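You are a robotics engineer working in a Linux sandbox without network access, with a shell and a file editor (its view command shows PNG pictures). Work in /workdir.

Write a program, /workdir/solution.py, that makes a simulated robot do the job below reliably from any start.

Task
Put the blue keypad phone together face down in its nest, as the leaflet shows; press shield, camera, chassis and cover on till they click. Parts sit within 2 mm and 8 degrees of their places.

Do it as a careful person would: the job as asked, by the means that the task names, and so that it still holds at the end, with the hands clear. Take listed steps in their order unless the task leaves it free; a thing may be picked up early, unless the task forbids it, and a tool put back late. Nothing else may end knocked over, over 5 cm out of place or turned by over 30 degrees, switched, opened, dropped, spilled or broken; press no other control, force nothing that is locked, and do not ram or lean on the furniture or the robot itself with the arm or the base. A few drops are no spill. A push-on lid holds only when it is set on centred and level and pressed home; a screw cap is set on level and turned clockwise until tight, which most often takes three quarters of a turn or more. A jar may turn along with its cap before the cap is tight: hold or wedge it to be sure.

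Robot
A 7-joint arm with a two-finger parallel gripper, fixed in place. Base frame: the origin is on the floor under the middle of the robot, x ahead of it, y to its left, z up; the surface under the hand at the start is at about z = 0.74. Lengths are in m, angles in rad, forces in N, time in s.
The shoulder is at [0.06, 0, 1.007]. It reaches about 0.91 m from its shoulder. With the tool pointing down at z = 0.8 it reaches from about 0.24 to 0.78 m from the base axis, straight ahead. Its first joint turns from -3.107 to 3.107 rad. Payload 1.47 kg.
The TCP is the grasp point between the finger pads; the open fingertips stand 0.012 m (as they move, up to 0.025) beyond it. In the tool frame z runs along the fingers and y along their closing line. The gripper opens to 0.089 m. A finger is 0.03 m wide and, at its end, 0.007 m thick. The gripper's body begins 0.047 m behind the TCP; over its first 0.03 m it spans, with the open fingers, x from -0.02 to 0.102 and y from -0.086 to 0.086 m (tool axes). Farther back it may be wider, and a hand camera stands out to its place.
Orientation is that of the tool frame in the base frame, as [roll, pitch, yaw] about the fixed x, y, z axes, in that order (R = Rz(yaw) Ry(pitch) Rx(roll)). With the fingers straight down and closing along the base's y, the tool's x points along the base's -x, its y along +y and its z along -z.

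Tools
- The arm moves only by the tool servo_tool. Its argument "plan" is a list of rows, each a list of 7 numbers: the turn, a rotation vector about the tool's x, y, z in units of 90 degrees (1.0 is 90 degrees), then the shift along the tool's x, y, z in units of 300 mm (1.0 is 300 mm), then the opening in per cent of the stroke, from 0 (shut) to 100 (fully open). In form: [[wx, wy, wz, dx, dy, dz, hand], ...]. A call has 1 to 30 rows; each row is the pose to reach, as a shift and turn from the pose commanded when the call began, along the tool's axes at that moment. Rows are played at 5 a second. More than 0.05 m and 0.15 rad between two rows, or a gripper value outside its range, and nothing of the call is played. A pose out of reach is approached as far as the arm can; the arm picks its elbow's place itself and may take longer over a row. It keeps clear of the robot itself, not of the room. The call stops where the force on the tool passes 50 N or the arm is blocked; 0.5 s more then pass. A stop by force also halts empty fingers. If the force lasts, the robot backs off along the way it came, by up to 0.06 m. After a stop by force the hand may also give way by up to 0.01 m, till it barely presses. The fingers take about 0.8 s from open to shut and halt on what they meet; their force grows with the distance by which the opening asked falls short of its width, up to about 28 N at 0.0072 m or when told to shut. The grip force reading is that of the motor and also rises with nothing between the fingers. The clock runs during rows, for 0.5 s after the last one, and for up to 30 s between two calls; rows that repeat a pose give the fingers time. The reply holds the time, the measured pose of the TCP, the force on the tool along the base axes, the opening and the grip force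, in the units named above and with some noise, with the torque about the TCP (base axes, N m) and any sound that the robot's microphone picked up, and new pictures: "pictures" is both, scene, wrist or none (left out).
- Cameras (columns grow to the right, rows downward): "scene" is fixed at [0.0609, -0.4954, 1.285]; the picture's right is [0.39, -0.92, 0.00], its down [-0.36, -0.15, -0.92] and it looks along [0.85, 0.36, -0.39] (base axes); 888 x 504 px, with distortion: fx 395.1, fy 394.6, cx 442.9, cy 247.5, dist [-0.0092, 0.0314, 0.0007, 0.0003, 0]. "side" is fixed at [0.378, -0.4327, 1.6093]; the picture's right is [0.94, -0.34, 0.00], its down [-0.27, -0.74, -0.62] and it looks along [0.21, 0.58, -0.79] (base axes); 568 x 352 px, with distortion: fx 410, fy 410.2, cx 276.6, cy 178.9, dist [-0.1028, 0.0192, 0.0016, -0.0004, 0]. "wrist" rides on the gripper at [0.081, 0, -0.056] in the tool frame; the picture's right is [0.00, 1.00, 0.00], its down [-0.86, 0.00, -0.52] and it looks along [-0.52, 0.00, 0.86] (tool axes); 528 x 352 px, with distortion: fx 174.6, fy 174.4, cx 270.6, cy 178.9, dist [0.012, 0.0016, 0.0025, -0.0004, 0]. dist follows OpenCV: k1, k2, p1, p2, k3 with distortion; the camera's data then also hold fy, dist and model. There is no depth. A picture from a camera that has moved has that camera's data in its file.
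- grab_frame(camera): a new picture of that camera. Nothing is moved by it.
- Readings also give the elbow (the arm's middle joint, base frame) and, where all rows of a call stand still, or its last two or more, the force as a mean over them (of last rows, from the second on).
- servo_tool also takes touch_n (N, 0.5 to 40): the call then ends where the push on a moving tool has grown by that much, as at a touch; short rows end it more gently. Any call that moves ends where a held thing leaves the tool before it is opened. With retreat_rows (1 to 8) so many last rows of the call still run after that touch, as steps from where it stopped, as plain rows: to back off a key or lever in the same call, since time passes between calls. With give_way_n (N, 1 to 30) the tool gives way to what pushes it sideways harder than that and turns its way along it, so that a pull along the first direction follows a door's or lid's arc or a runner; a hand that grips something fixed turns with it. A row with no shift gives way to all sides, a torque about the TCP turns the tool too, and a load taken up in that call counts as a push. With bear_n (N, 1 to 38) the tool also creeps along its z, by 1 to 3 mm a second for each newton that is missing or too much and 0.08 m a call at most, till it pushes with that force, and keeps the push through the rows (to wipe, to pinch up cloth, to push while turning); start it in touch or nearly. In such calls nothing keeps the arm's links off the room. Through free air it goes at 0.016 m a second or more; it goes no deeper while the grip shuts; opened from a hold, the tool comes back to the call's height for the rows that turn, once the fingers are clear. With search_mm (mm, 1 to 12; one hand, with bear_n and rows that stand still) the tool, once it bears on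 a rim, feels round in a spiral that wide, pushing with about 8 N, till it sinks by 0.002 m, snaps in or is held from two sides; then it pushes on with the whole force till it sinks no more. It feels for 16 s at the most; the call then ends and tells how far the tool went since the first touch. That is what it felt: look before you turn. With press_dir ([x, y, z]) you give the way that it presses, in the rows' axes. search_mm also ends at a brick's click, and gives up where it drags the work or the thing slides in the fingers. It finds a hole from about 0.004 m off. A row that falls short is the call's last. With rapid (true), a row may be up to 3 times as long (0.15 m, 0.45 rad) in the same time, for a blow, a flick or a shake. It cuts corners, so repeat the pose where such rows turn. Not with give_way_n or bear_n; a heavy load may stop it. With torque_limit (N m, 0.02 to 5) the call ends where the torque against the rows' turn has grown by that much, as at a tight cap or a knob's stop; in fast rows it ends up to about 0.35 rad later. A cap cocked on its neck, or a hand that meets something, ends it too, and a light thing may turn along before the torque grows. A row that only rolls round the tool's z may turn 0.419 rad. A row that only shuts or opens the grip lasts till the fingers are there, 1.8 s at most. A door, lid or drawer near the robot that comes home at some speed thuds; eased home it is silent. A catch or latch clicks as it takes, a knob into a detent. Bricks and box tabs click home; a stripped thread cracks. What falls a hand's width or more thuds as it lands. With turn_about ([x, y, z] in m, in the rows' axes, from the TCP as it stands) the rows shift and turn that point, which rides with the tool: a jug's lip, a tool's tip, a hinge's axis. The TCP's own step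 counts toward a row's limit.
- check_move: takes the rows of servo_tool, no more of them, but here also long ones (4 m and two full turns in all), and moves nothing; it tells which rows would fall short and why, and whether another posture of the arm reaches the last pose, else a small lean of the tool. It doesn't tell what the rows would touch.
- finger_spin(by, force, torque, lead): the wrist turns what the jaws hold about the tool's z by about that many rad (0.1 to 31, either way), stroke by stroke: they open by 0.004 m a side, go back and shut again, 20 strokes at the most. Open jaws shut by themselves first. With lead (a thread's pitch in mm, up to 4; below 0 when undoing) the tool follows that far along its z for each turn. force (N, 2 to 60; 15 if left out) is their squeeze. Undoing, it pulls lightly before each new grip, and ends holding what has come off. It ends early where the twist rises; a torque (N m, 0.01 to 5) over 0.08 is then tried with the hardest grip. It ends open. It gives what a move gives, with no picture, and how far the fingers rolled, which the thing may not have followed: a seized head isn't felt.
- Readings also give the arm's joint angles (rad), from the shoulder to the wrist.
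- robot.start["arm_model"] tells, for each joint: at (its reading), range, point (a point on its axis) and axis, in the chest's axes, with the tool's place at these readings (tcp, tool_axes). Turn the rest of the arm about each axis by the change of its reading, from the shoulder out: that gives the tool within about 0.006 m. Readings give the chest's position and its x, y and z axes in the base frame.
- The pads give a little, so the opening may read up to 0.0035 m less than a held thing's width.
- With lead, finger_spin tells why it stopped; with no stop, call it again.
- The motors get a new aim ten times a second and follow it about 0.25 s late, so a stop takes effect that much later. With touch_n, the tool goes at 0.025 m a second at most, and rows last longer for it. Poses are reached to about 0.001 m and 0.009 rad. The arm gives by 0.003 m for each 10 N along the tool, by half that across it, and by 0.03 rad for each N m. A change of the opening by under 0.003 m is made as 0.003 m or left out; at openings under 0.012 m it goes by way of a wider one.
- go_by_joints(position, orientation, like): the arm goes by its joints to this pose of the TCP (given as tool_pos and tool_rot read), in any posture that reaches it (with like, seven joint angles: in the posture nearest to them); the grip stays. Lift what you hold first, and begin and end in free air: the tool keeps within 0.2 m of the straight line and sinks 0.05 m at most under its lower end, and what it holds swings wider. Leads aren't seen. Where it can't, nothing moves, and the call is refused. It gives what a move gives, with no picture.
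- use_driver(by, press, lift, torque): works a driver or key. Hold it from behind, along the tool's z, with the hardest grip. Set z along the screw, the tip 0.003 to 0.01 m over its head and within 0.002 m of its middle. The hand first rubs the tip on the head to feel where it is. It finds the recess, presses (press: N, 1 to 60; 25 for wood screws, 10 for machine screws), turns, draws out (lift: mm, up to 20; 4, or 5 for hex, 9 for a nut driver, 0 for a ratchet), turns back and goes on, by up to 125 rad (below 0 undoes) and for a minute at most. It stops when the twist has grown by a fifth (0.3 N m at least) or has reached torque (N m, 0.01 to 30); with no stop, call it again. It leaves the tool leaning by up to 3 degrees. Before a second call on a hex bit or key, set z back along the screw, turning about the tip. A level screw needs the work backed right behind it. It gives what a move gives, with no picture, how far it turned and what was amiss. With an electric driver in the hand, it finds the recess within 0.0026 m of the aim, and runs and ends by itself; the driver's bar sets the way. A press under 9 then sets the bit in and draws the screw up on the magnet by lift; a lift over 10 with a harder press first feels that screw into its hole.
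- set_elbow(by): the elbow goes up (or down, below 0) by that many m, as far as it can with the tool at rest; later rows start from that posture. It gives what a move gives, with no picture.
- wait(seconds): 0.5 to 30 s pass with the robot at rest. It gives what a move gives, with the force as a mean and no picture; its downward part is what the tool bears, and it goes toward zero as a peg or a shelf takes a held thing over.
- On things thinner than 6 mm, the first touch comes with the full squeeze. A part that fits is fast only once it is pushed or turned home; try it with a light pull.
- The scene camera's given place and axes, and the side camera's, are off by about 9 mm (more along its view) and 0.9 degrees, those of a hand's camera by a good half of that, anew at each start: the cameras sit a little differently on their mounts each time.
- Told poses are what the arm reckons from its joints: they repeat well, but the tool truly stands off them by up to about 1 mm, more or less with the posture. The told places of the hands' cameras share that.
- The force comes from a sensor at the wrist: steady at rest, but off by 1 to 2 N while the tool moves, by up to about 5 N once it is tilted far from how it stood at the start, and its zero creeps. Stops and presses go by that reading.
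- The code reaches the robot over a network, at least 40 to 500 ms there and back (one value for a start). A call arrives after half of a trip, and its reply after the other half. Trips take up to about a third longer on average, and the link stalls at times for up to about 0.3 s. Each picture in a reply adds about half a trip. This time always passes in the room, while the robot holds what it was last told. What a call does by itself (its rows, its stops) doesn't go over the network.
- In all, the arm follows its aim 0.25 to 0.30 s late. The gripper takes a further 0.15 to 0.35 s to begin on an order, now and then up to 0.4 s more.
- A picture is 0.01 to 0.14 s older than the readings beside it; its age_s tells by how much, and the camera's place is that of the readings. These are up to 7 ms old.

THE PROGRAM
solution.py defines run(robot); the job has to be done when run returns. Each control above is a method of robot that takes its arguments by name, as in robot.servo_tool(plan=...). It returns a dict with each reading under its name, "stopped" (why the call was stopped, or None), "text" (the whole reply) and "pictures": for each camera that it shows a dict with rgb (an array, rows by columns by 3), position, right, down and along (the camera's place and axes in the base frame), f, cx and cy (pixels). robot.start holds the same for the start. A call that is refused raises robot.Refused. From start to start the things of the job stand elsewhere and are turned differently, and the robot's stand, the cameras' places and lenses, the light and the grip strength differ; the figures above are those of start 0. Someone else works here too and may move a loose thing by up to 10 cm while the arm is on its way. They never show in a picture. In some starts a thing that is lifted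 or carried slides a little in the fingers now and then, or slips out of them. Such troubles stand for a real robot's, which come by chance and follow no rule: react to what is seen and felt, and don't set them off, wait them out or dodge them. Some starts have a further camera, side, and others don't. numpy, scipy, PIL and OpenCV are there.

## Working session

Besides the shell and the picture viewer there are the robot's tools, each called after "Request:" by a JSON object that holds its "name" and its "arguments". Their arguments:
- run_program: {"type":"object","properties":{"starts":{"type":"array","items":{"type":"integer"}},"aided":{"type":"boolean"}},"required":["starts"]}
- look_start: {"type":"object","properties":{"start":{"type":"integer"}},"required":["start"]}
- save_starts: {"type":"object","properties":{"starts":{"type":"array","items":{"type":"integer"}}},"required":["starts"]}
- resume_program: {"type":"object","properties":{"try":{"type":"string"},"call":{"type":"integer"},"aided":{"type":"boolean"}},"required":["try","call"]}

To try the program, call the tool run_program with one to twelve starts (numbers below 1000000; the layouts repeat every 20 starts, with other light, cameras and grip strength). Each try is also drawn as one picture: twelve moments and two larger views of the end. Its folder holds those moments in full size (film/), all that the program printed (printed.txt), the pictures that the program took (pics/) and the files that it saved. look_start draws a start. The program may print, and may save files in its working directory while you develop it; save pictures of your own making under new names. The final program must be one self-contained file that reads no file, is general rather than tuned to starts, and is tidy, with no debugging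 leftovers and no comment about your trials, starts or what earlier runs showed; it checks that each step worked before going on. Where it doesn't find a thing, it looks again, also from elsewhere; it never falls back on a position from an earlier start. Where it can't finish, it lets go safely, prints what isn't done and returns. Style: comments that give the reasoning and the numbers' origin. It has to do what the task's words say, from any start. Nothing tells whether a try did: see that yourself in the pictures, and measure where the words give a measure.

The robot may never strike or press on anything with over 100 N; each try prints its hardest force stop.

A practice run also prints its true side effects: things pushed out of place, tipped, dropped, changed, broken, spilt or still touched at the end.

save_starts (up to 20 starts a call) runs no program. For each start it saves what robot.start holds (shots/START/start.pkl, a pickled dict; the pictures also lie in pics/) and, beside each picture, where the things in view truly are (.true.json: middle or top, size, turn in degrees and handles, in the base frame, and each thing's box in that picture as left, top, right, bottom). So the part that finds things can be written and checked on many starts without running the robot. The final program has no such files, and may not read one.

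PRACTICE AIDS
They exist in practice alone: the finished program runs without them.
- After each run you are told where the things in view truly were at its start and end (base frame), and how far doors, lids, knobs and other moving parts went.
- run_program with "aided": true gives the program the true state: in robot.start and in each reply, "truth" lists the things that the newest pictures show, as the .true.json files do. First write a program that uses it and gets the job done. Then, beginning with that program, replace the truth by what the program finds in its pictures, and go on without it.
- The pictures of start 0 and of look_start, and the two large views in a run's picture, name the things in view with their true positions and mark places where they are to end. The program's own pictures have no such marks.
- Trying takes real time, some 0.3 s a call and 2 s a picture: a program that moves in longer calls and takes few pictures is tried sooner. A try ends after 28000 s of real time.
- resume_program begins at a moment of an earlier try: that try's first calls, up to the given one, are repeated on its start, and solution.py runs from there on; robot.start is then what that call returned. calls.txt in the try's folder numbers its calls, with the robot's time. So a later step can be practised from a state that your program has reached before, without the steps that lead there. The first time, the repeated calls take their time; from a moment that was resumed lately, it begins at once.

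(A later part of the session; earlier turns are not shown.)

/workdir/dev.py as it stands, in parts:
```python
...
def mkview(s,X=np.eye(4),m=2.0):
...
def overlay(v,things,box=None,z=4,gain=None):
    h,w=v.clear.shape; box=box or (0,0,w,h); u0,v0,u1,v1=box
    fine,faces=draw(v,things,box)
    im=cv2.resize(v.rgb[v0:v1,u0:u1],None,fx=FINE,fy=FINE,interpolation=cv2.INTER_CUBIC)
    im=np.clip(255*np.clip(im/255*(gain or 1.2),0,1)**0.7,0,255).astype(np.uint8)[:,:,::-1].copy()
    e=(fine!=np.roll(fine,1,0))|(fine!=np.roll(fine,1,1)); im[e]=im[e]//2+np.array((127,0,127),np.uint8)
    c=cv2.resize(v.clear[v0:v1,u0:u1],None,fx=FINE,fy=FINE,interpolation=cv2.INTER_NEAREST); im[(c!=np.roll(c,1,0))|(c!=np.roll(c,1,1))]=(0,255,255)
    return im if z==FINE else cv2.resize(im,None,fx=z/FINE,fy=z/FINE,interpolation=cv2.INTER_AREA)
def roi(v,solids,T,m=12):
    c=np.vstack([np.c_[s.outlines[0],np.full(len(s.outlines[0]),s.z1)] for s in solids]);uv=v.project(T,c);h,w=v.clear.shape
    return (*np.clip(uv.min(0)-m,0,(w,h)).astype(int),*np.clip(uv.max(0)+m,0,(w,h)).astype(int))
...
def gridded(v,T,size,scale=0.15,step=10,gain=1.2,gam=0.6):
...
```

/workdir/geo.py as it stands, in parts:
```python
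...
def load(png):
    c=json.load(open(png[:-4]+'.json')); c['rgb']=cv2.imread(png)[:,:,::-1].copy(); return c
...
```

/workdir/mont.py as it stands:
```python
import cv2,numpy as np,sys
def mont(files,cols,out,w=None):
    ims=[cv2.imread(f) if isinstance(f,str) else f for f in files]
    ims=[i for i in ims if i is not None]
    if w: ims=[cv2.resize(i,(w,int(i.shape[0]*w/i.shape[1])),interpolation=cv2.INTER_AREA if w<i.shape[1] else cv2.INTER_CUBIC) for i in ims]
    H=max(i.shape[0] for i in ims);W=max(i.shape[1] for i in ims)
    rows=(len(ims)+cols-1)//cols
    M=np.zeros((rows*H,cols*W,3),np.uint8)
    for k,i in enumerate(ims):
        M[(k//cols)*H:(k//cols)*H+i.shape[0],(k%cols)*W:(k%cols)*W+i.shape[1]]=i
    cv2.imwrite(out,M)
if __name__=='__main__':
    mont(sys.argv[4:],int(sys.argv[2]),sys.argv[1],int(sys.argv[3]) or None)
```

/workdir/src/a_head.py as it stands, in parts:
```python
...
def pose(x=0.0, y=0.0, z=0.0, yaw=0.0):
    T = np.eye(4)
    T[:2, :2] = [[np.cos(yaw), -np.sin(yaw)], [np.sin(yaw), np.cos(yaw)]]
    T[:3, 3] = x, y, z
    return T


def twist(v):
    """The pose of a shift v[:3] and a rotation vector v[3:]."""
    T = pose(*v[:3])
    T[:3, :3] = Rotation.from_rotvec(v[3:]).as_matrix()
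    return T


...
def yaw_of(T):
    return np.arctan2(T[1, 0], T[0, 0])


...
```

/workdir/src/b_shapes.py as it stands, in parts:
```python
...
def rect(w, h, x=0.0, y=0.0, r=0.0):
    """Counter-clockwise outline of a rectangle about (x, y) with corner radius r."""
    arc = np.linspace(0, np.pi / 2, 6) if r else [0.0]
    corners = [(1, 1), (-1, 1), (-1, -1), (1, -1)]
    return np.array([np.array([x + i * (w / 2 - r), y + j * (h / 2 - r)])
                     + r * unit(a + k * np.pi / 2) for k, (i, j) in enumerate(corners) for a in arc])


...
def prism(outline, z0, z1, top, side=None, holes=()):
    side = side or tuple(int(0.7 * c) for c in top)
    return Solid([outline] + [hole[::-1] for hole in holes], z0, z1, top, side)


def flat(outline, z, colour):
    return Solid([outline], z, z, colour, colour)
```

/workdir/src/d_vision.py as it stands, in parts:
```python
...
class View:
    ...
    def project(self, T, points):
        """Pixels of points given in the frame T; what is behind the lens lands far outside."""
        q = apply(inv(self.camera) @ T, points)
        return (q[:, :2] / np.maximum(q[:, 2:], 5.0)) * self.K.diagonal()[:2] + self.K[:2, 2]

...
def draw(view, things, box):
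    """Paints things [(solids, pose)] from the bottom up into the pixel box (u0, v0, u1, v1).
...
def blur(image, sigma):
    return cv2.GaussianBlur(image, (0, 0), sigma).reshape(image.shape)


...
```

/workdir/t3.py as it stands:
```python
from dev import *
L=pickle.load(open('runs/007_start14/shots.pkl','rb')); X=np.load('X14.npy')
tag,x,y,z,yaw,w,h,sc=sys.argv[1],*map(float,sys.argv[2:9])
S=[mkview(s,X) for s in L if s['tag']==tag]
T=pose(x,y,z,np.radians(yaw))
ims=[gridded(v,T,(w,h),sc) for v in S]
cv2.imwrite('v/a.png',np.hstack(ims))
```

View /workdir/v/a.png

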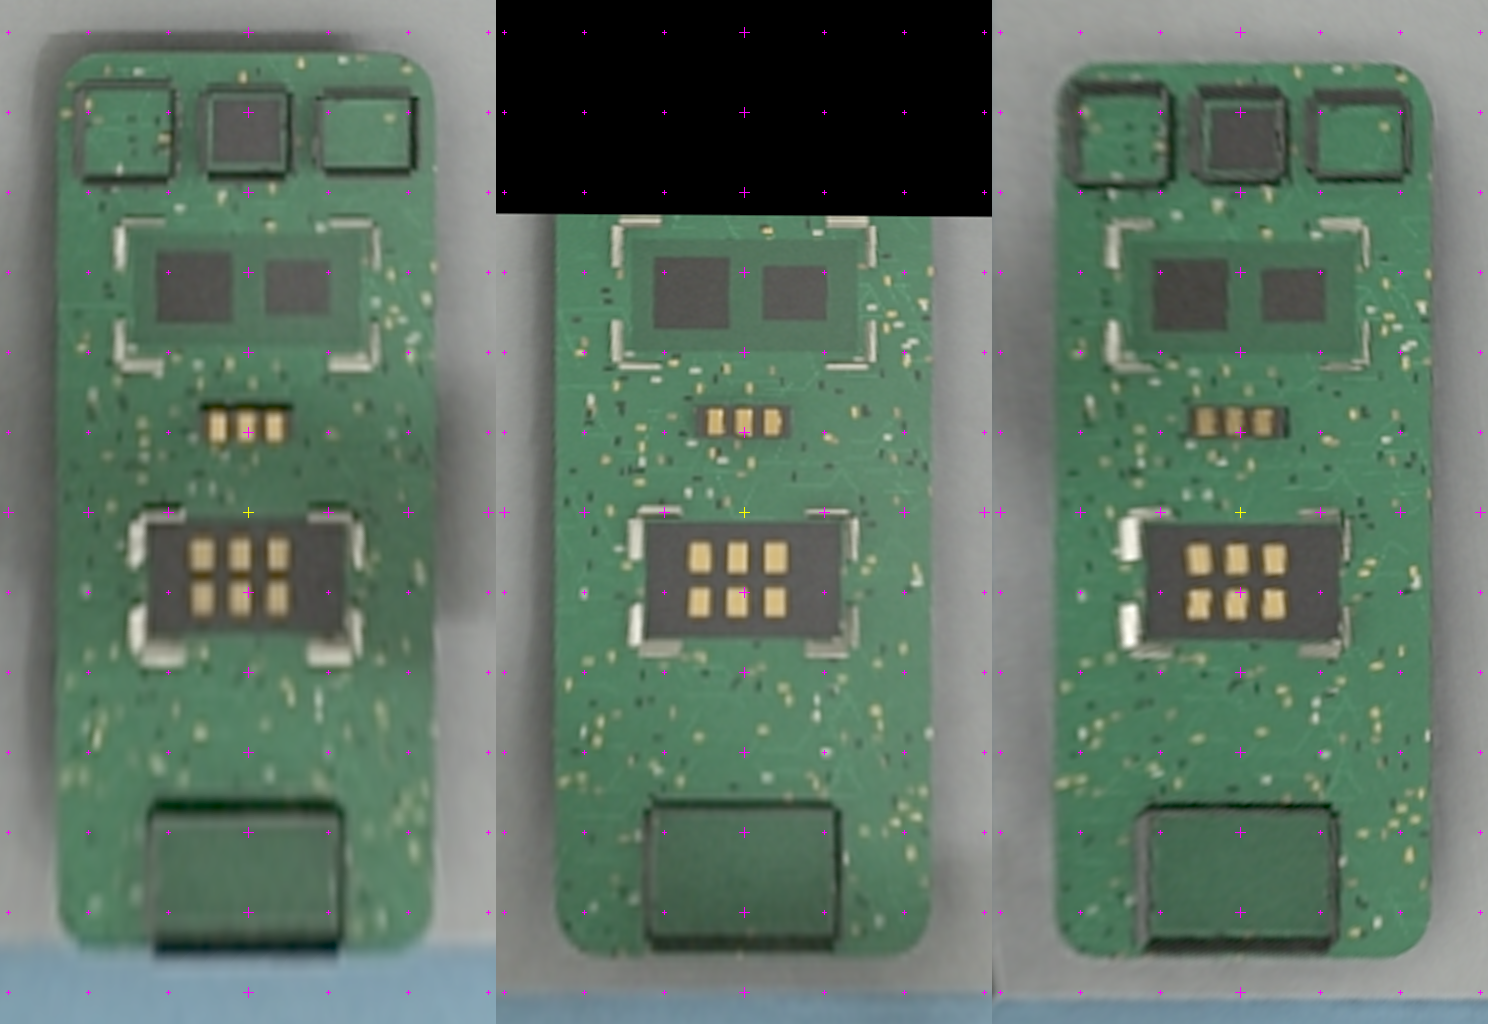

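```bash
cd /workdir && python t3.py 'rear chassis' 535 238 761 -100 66 132 0.135 && cp v/a.png v/b.png && python t3.py 'blue battery cover' 675 264 760 -10 66 132 0.135 && cp v/a.png v/c.png && python t3.py 'small grey battery' 652 136 759 -100 46 62 0.125
```

```text
(no output)
```

View /workdir/v/b.png

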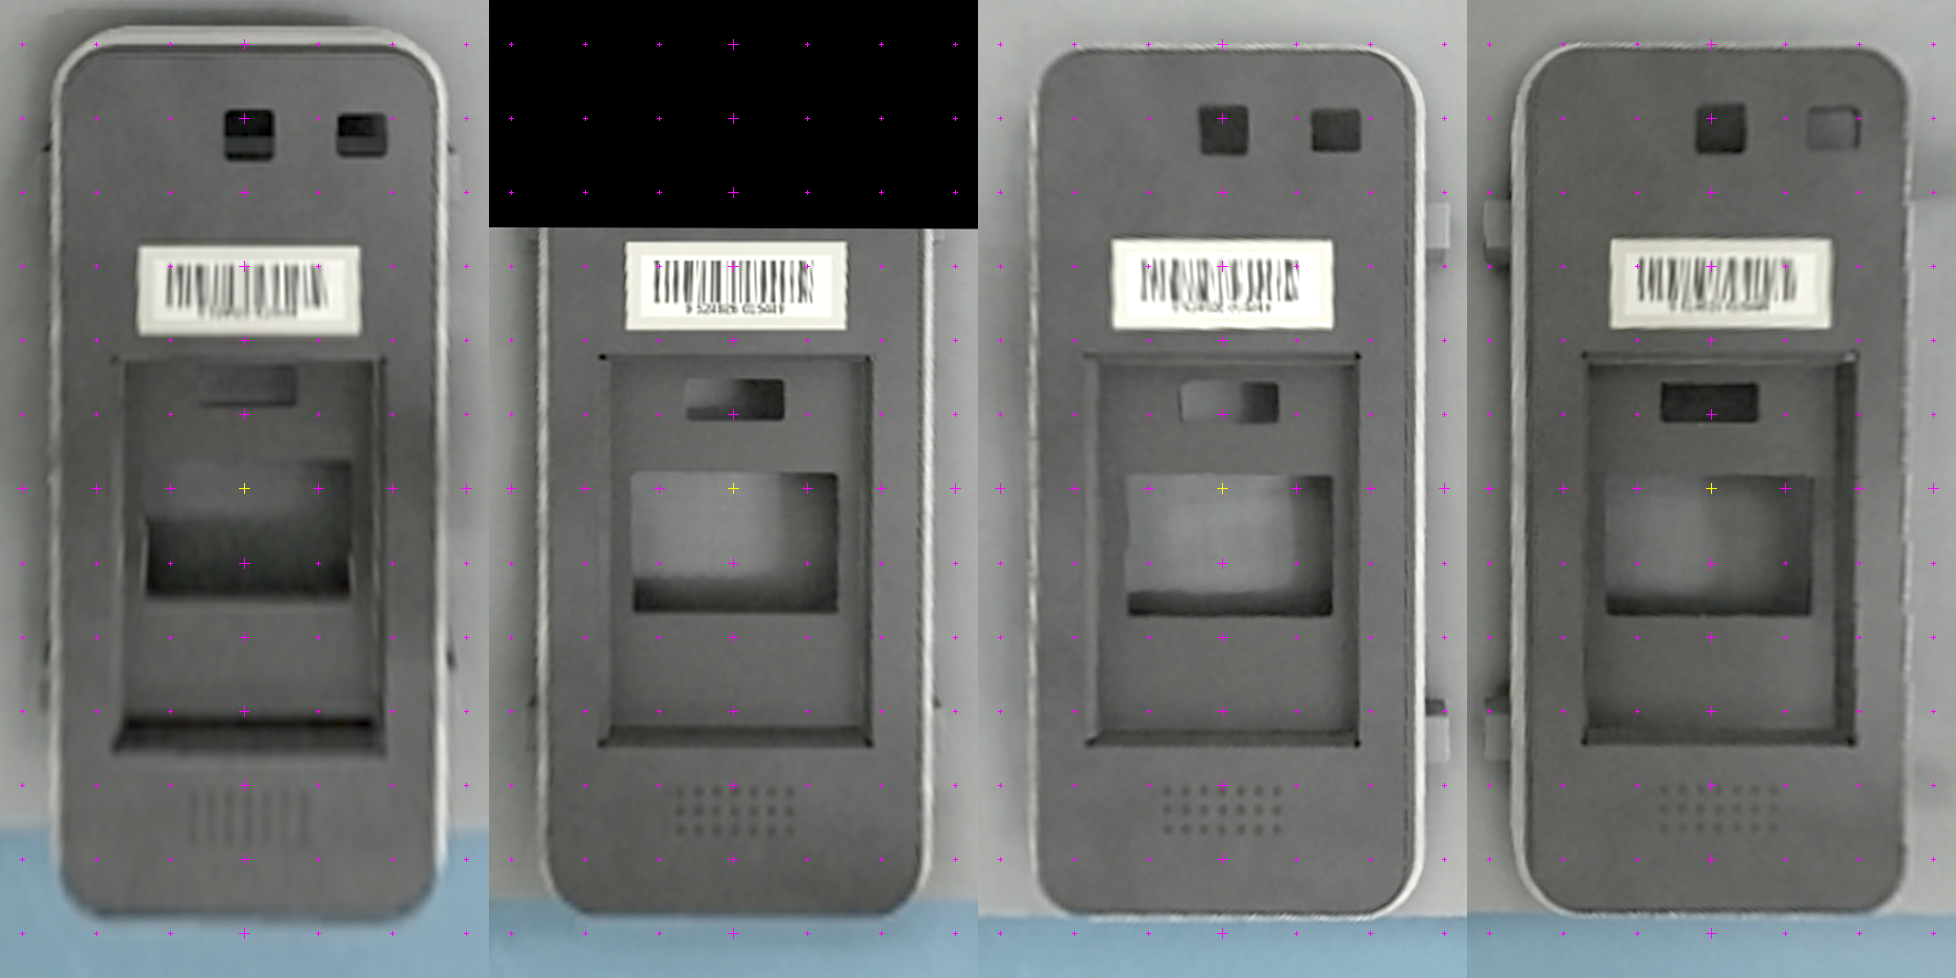

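View /workdir/v/c.png

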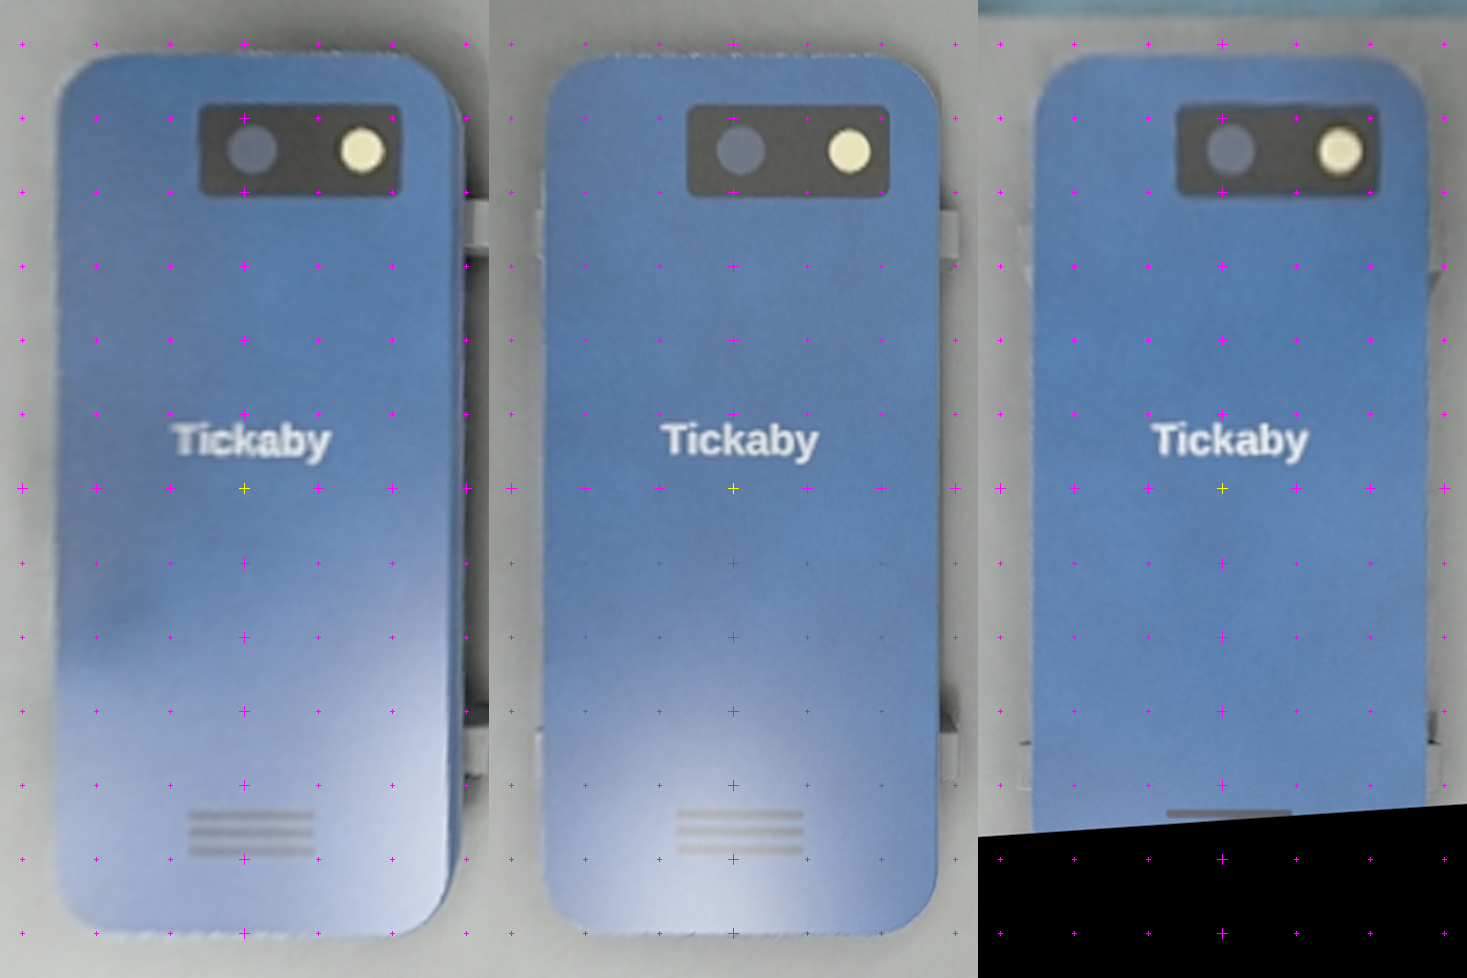

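View /workdir/v/a.png

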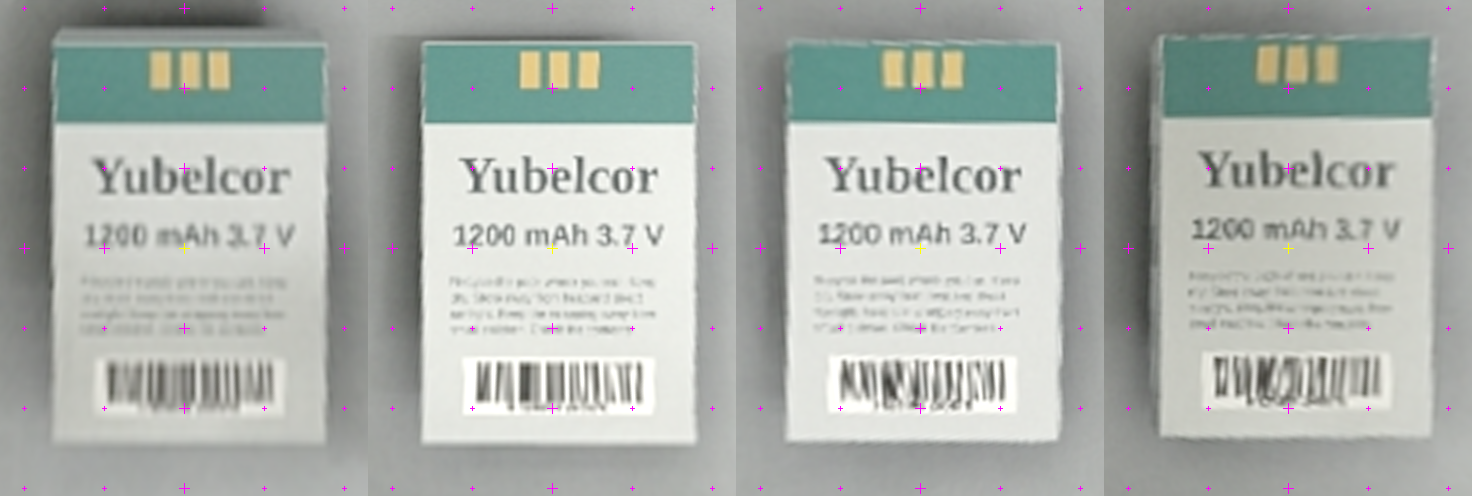

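```bash
cd /workdir && cat > t4.py <<'EOF'
from dev import *
L=pickle.load(open('runs/007_start14/shots.pkl','rb')); X=np.load('X14.npy')
P={'small screen module':(665,-102,3),'green menu pad':(523,-149,4),'steel board shield':(708,-248,3),'black earpiece':(592,-126,3),'square camera':(607,-177,5),'white torch module':(622,-228,5),'coin motor':(636,-277,4),'ringer speaker':(544,-221,4),'yellow sim card':(564,-290,1)}
ims=[]
for n,(x,y,h) in P.items():
    S=[mkview(s,X) for s in L if s['tag']==n]
    T=pose(x,y,754.2+h,np.radians(-74))
    sz=(50,50) if n in('small screen module','green menu pad') else (36,36) if n in ('steel board shield','ringer speaker','yellow sim card') else (22,22)
    ims+=[gridded(v,T,sz,sz[0]/320,step=5,gain=1.1,gam=0.7) for v in S]
mont(ims,6,'v/a.png')
EOF
python t4.py
```

```text
(no output)
```

View /workdir/v/a.png

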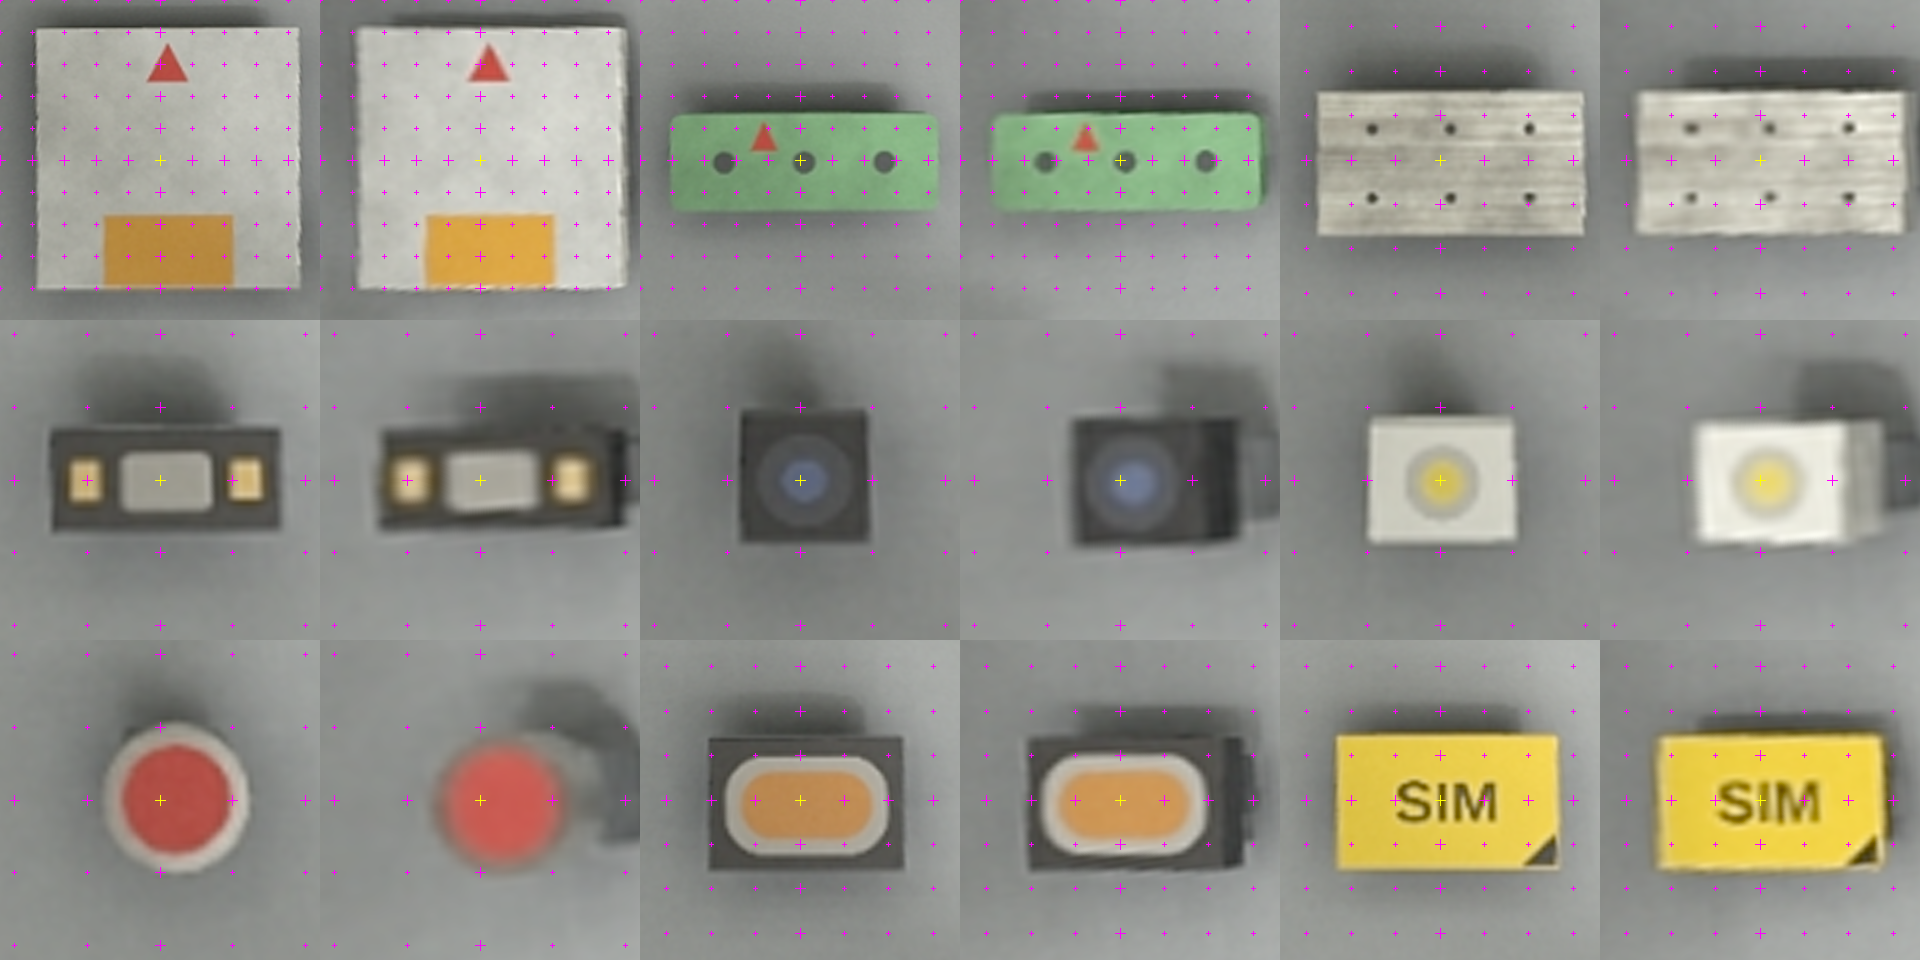

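```bash
cd /workdir && cat > t2.py <<'EOF'
from dev import *
L=pickle.load(open('runs/007_start14/shots.pkl','rb'));X=np.load('X14.npy')
G=lambda n:[mkview(s,X) for s in L if s['tag']==n]
V=G('nest');T=pose(640.7,-3.8,754.5,-np.pi/2)
mont([gridded(V[i],T,(100,180),0.2,gain=1,gam=1) for i in (0,1,3,5)],4,'v/a.png')
V=G('blue front shell');T=pose(520.3,150.3,755.5,np.radians(-100))
A=[gridded(V[i],T,(66,132),0.135,gain=1.6) for i in (0,1,2,3)]
mont(A,4,'v/b.png')
EOF
python t2.py
```

```text
(no output)
```

View /workdir/v/a.png

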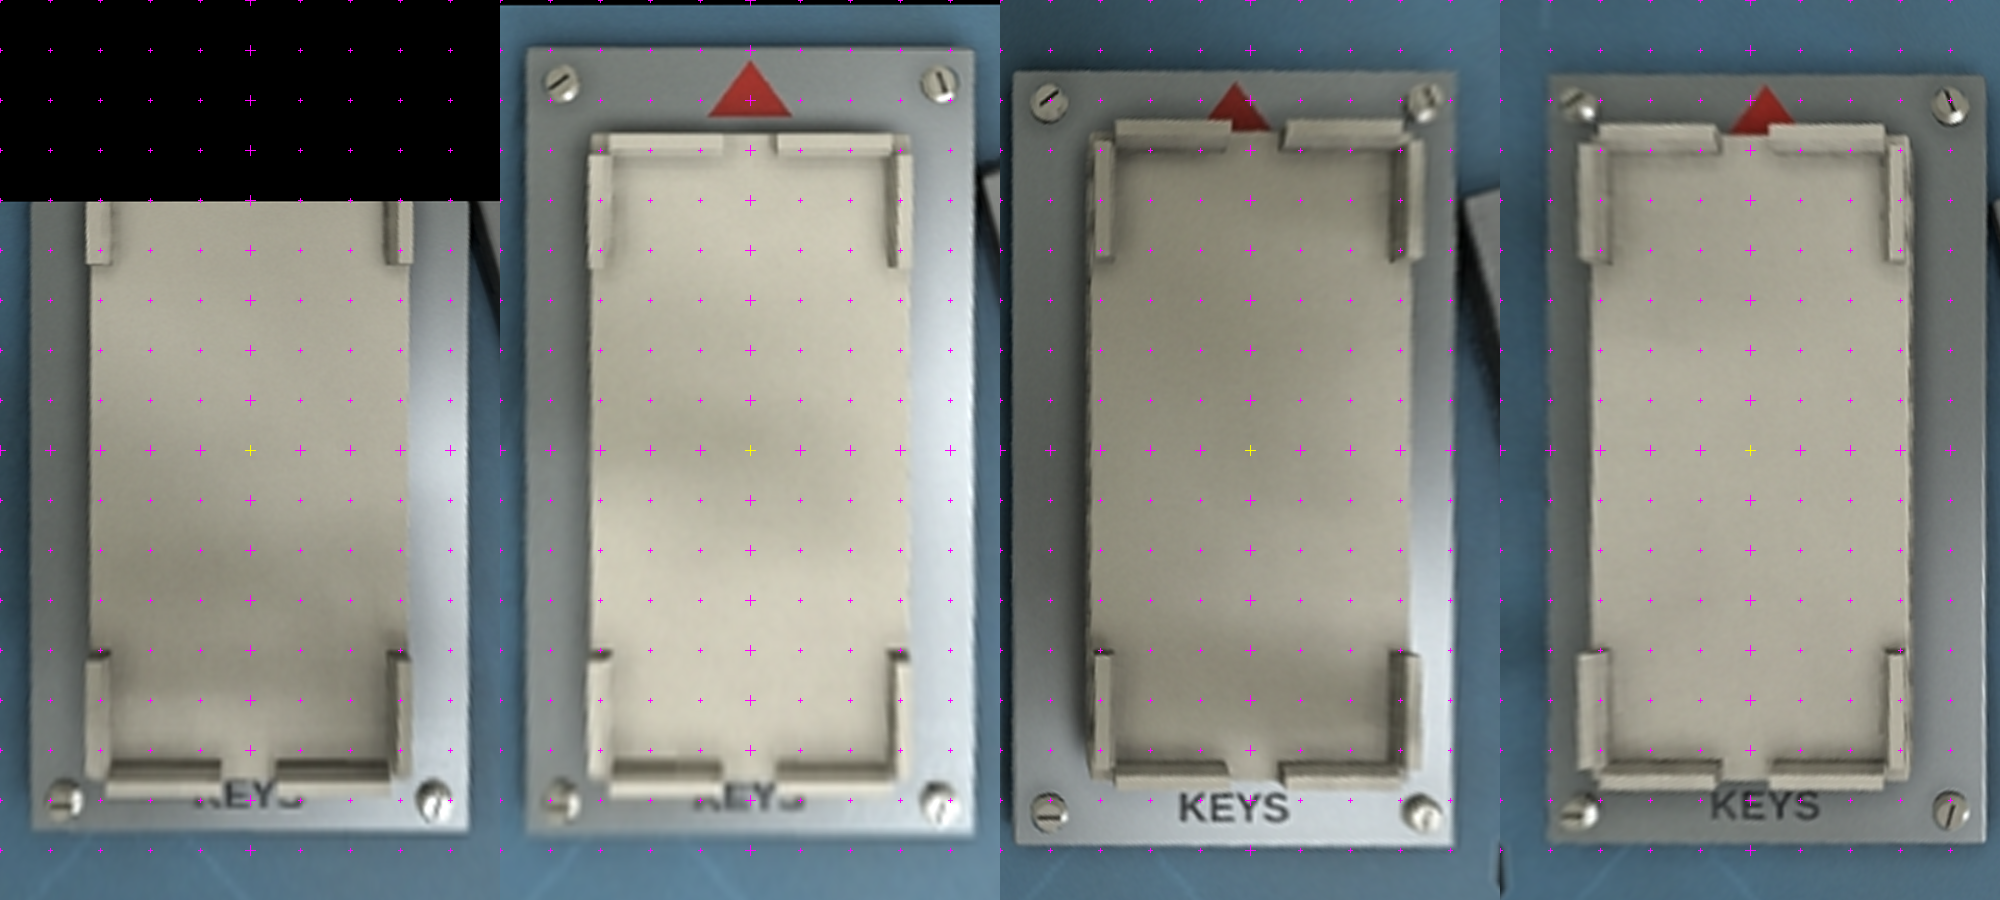

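View /workdir/v/b.png

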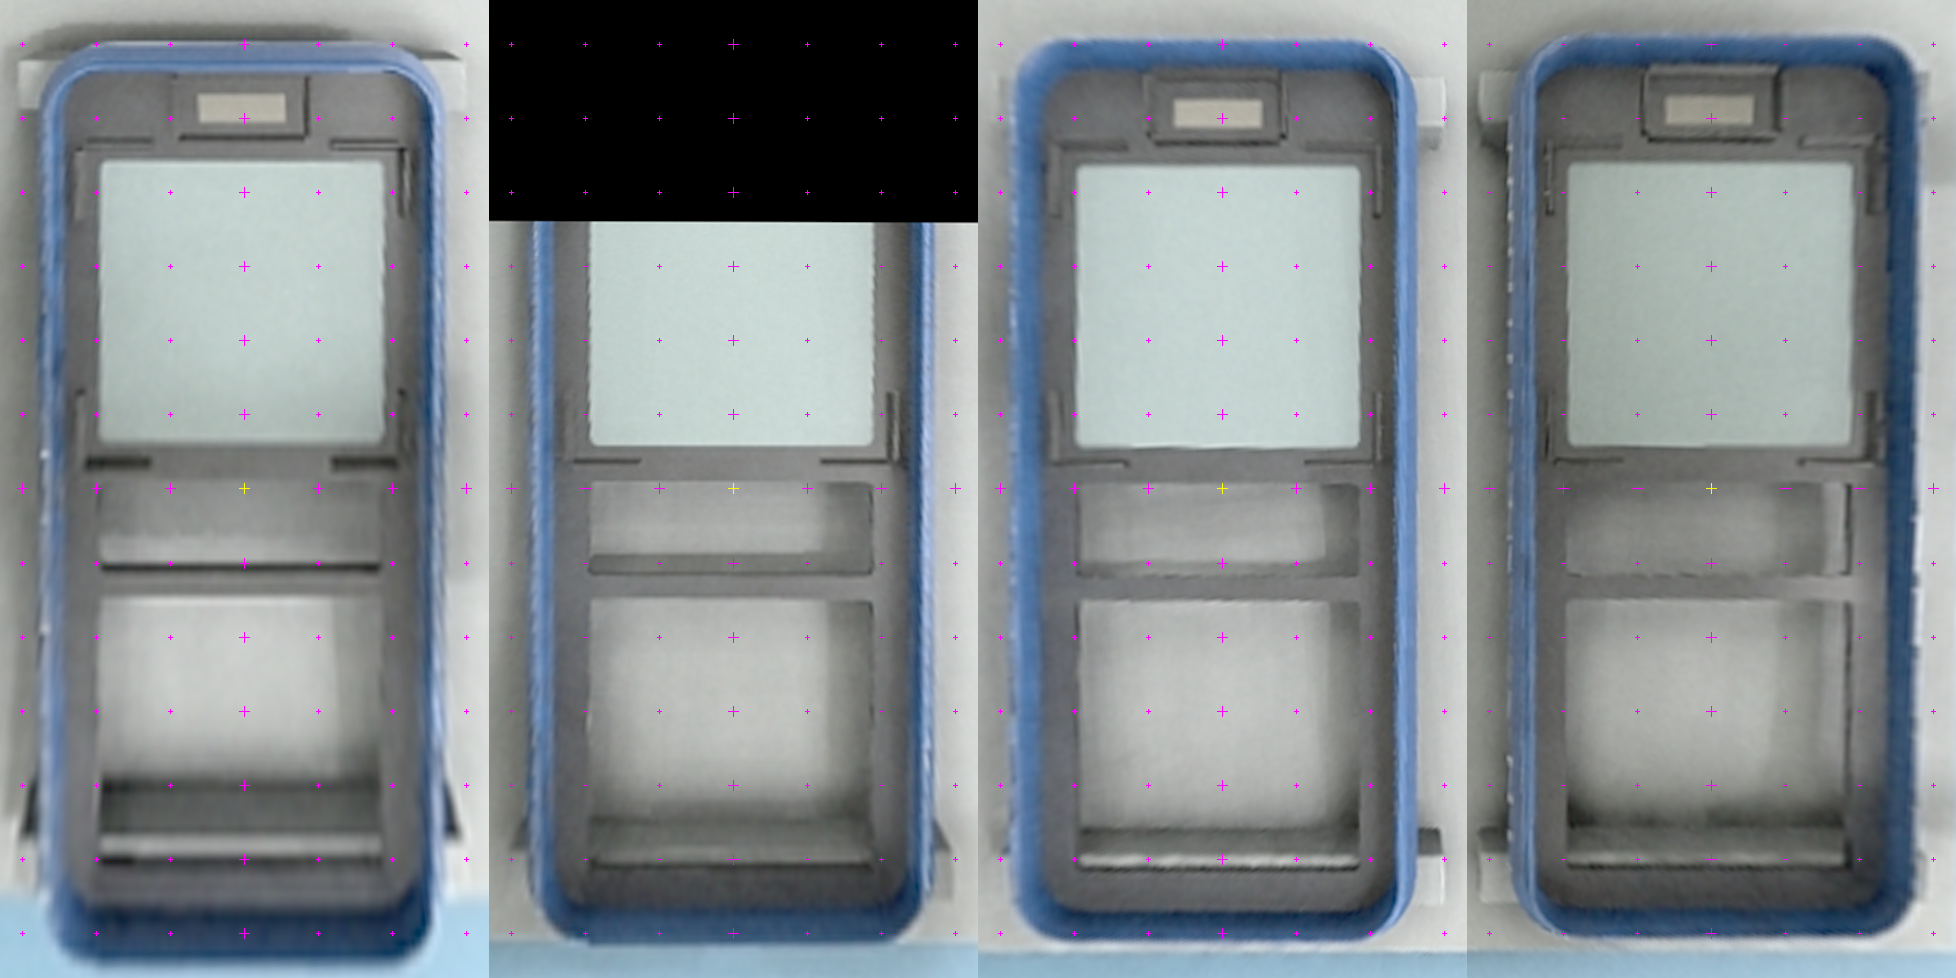

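```bash
cd /workdir && cat > refine.py <<'EOF'
from dev import *
import dev
def resid(v,solids,T,ground,box,near,others=()):
    u0,v0,u1,v1=box
    fine,faces=draw(v,[(solids,T),*others],box)
    paints={ground:[0]}
    for n,(_,c,_) in enumerate(faces,1): paints.setdefault(c,[]).append(n)
    def share(ns):
        t=np.zeros(256,np.uint8);t[ns]=255
        return cv2.resize(cv2.LUT(fine,t),(u1-u0,v1-v0),interpolation=cv2.INTER_AREA).astype(np.float32)/255
    clear=cv2.erode(v.clear[v0:v1,u0:u1],np.ones((3,3))).astype(np.float32)
    if near is None:
        return (cv2.dilate((share([n for n,f in enumerate(faces,1) if f[0]==0])>0).astype(np.uint8),np.ones((7,7)))>0)&(clear>0)
    s=0.7;W=[blur(clear,k)[...,None]+1e-4 for k in (s,2*s+1.5)]
    def edges(im):
        im=im*clear[...,None];return blur(im,s)/W[0]-blur(im,2*s+1.5)/W[1]
    pic=v.rgb[v0:v1,u0:u1];sh=blur(np.dstack([share(n) for n in paints.values()]),LENS_BLUR)
    dr=np.array(list(paints),np.float32);g=pic[near].mean(0)/(sh[near]@dr).mean(0);dr*=g
    A,b=edges(sh)[near],edges(pic)[near]
    col=dr+np.linalg.solve(A.T@A+0.14*np.eye(len(dr)),A.T@(b-A@dr))
    resid.means={c:np.round(np.median(pic[m],0)).astype(int) for c,m in ((c,(sh[...,k]>0.8)&(clear>0)) for k,c in enumerate(paints)) if m.sum()>3}
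    return (b-A@col).ravel()
def refine(V,make,P,T,ground,fixed=(),iters=5,others=(),out='v/a.png',coarse=2.5,show=4,z=4,prior=3.0):
    P=dict(P,Z=T[2,3]);keys=[k for k in P if k not in fixed];P0=dict(P)
    Ts=[fit(v,make(P),T,ground,others,coarse=coarse).pose for v in V]
    def at(T,p):
        T=T.copy();T[2,3]=p['Z'];return T
    for it in range(iters):
        sol=make(P);F=[fit(v,sol,at(T,P),ground,others,coarse=0) for v,T in zip(V,Ts)];Ts=[f.pose for f in F]
        B=[roi(v,sol,T,14) for v,T in zip(V,Ts)];N=[resid(v,sol,T,ground,b,None,others) for v,T,b in zip(V,Ts,B)]
        def R(p,d=np.zeros(6)):
            s=make(p);return [resid(v,s,at(T,p)@twist(d),ground,b,n,others) for v,T,b,n in zip(V,Ts,B,N)]
        r0=R(P);h=0.3
        J=[[(a-b)/(2*h) for a,b in zip(R(dict(P,**{k:P[k]+h})),R(dict(P,**{k:P[k]-h})))] for k in keys]
        Jp=[[(a-b)/2 for a,b in zip(R(P,d),R(P,-d))] for d in np.diag([.3,.3,0,0,0,.01])[[0,1,5]]]
        H=np.zeros((len(keys),)*2);g=np.zeros(len(keys))
        for i in range(len(V)):
            w=np.sqrt(1/(1+(r0[i]/(6*np.median(abs(r0[i]))))**2))/np.std(r0[i])/6
            A=np.array([j[i]*w for j in J]).T;Q=np.linalg.qr(np.array([j[i]*w for j in Jp]).T)[0];A=A-Q@(Q.T@A)
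            H+=A.T@A;g+=A.T@(r0[i]*w)
        d0=np.array([P[k]-P0[k] for k in keys])
        H+=np.eye(len(keys))/prior**2;st=-np.linalg.solve(H,g+d0/prior**2)
        for k,s in zip(keys,np.clip(st,-.8,.8)): P[k]+=s
    sd=np.sqrt(np.diag(inv(H)))
    print('  '.join(f'{k}={P[k]:.2f}({s:.2f})' for k,s in zip(keys,sd)))
    print('scores',[round(f.score,2) for f in F],'poses',[(round(T[0,3],1),round(T[1,3],1),round(np.degrees(yaw_of(T)),1)) for T in Ts])
    resid(V[0],sol,Ts[0],ground,B[0],N[0],others);print('colours',{k:tuple(int(x) for x in m) for k,m in resid.means.items()})
    ims=[overlay(v,[(make(P),at(T,P)),*others],b,z=z) for v,T,b in list(zip(V,Ts,B))[:show]]
    if out: mont(ims,min(4,len(ims)),out)
    return P,ims
class D(dict):
    __getattr__=dict.__getitem__
L=pickle.load(open('runs/007_start14/shots.pkl','rb'));X=np.load('X14.npy')
G=lambda n:[mkview(s,X) for s in L if s['tag']==n]
MAT=(125,125,125)
np.set_printoptions(legacy='1.25')
EOF
cat > r1.py <<'EOF'
from refine import *
def shell(p):
    p=D(p);BL=(45,75,125);GR=(55,55,55)
    inner=rect(p.iw,p.ih,r=p.ir);holes=[rect(p.ow,p.mh,0,p.my,1),rect(p.ow,p.nh,0,p.ny,1)]
    return [prism(rect(p.w,p.h,r=p.r),0,p.top,BL,(30,55,95),[inner]),prism(inner,0,p.fl,GR,(30,30,30),holes),
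      flat(rect(p.ww,p.wh,0,p.wy,.7),p.fl,(125,145,138)),flat(rect(p.ew,p.eh,0,p.ey),p.fl,(130,125,105))]
refine(G('blue front shell'),shell,dict(w=54,h=120,r=8,iw=50,ih=116,ir=6,top=5.6,fl=1.3,ow=38.6,mh=12.5,my=-5.5,nh=36.3,ny=-33,ww=38.3,wh=38.3,wy=25,ew=12,eh=4,ey=51),pose(520.3,150.7,754.2,np.radians(-100)),MAT,z=3)
EOF
time python r1.py
```

```text
w=53.70(0.08)  h=120.93(0.16)  r=8.02(0.29)  iw=48.81(0.05)  ih=115.75(0.10)  ir=6.00(0.14)  top=4.75(0.06)  fl=0.21(0.04)  ow=37.42(0.06)  mh=12.07(0.08)  my=-4.98(0.06)  nh=36.80(0.07)  ny=-33.27(0.06)  ww=38.43(0.04)  wh=38.20(0.04)  wy=25.02(0.04)  ew=11.77(0.15)  eh=3.84(0.09)  ey=51.25(0.07)  Z=754.57(0.05)
scores [0.5, 0.45, 0.57, 0.38] poses [(520.2, 150.4, -99.9), (520.3, 150.5, -99.9), (520.3, 151.2, -100.1), (520.3, 150.1, -99.9)]
colours {(125, 125, 125): (83, 101, 99), (30, 55, 95): (10, 21, 37), (55, 55, 55): (39, 40, 40), (125, 145, 138): (99, 111, 109), (130, 125, 105): (90, 88, 79), (45, 75, 125): (47, 58, 77)}
real	0m19.435s
user	0m22.228s
sys	0m1.585s
```

View /workdir/v/a.png

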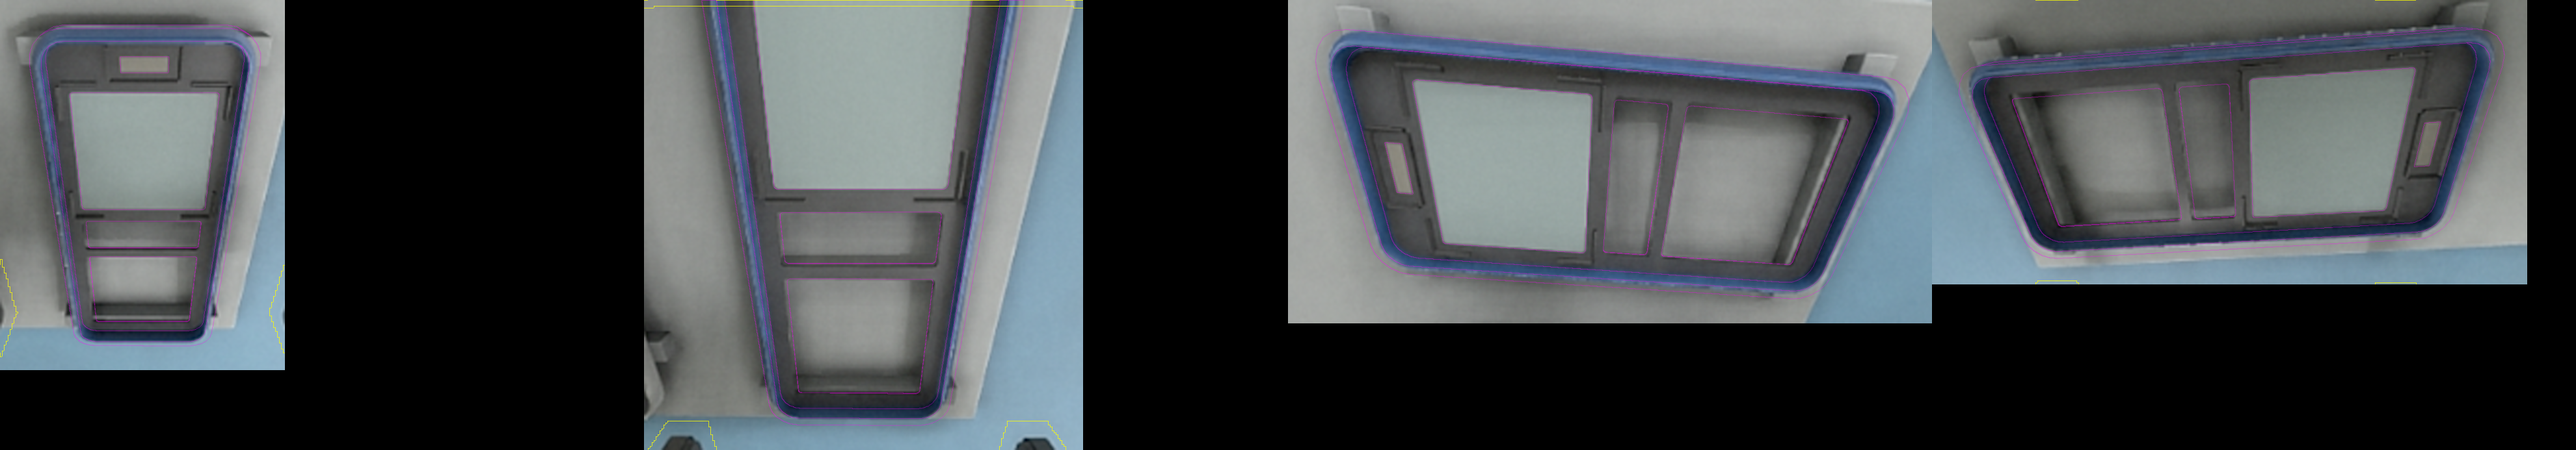

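```bash
cd /workdir && cat > t5.py <<'EOF'
from refine import *
V=G('blue front shell')
ims=[]
for v in V:
    T=pose(520.3,150.4,754.8,np.radians(-100))
    for c in ((20,52),(-20,-52)):
        u=v.project(T,[[*c,2]])[0].astype(int)
        u0,v0=np.clip(u-32,0,(528-64,352-64))
        im=cv2.resize(v.rgb[v0:v0+64,u0:u0+64],None,fx=7,fy=7,interpolation=cv2.INTER_CUBIC)
        ims.append(np.clip(255*np.clip(im/255*1.6,0,1)**0.6,0,255).astype(np.uint8)[:,:,::-1])
mont(ims,4,'v/a.png')
EOF
python t5.py
```

```text
(no output)
```

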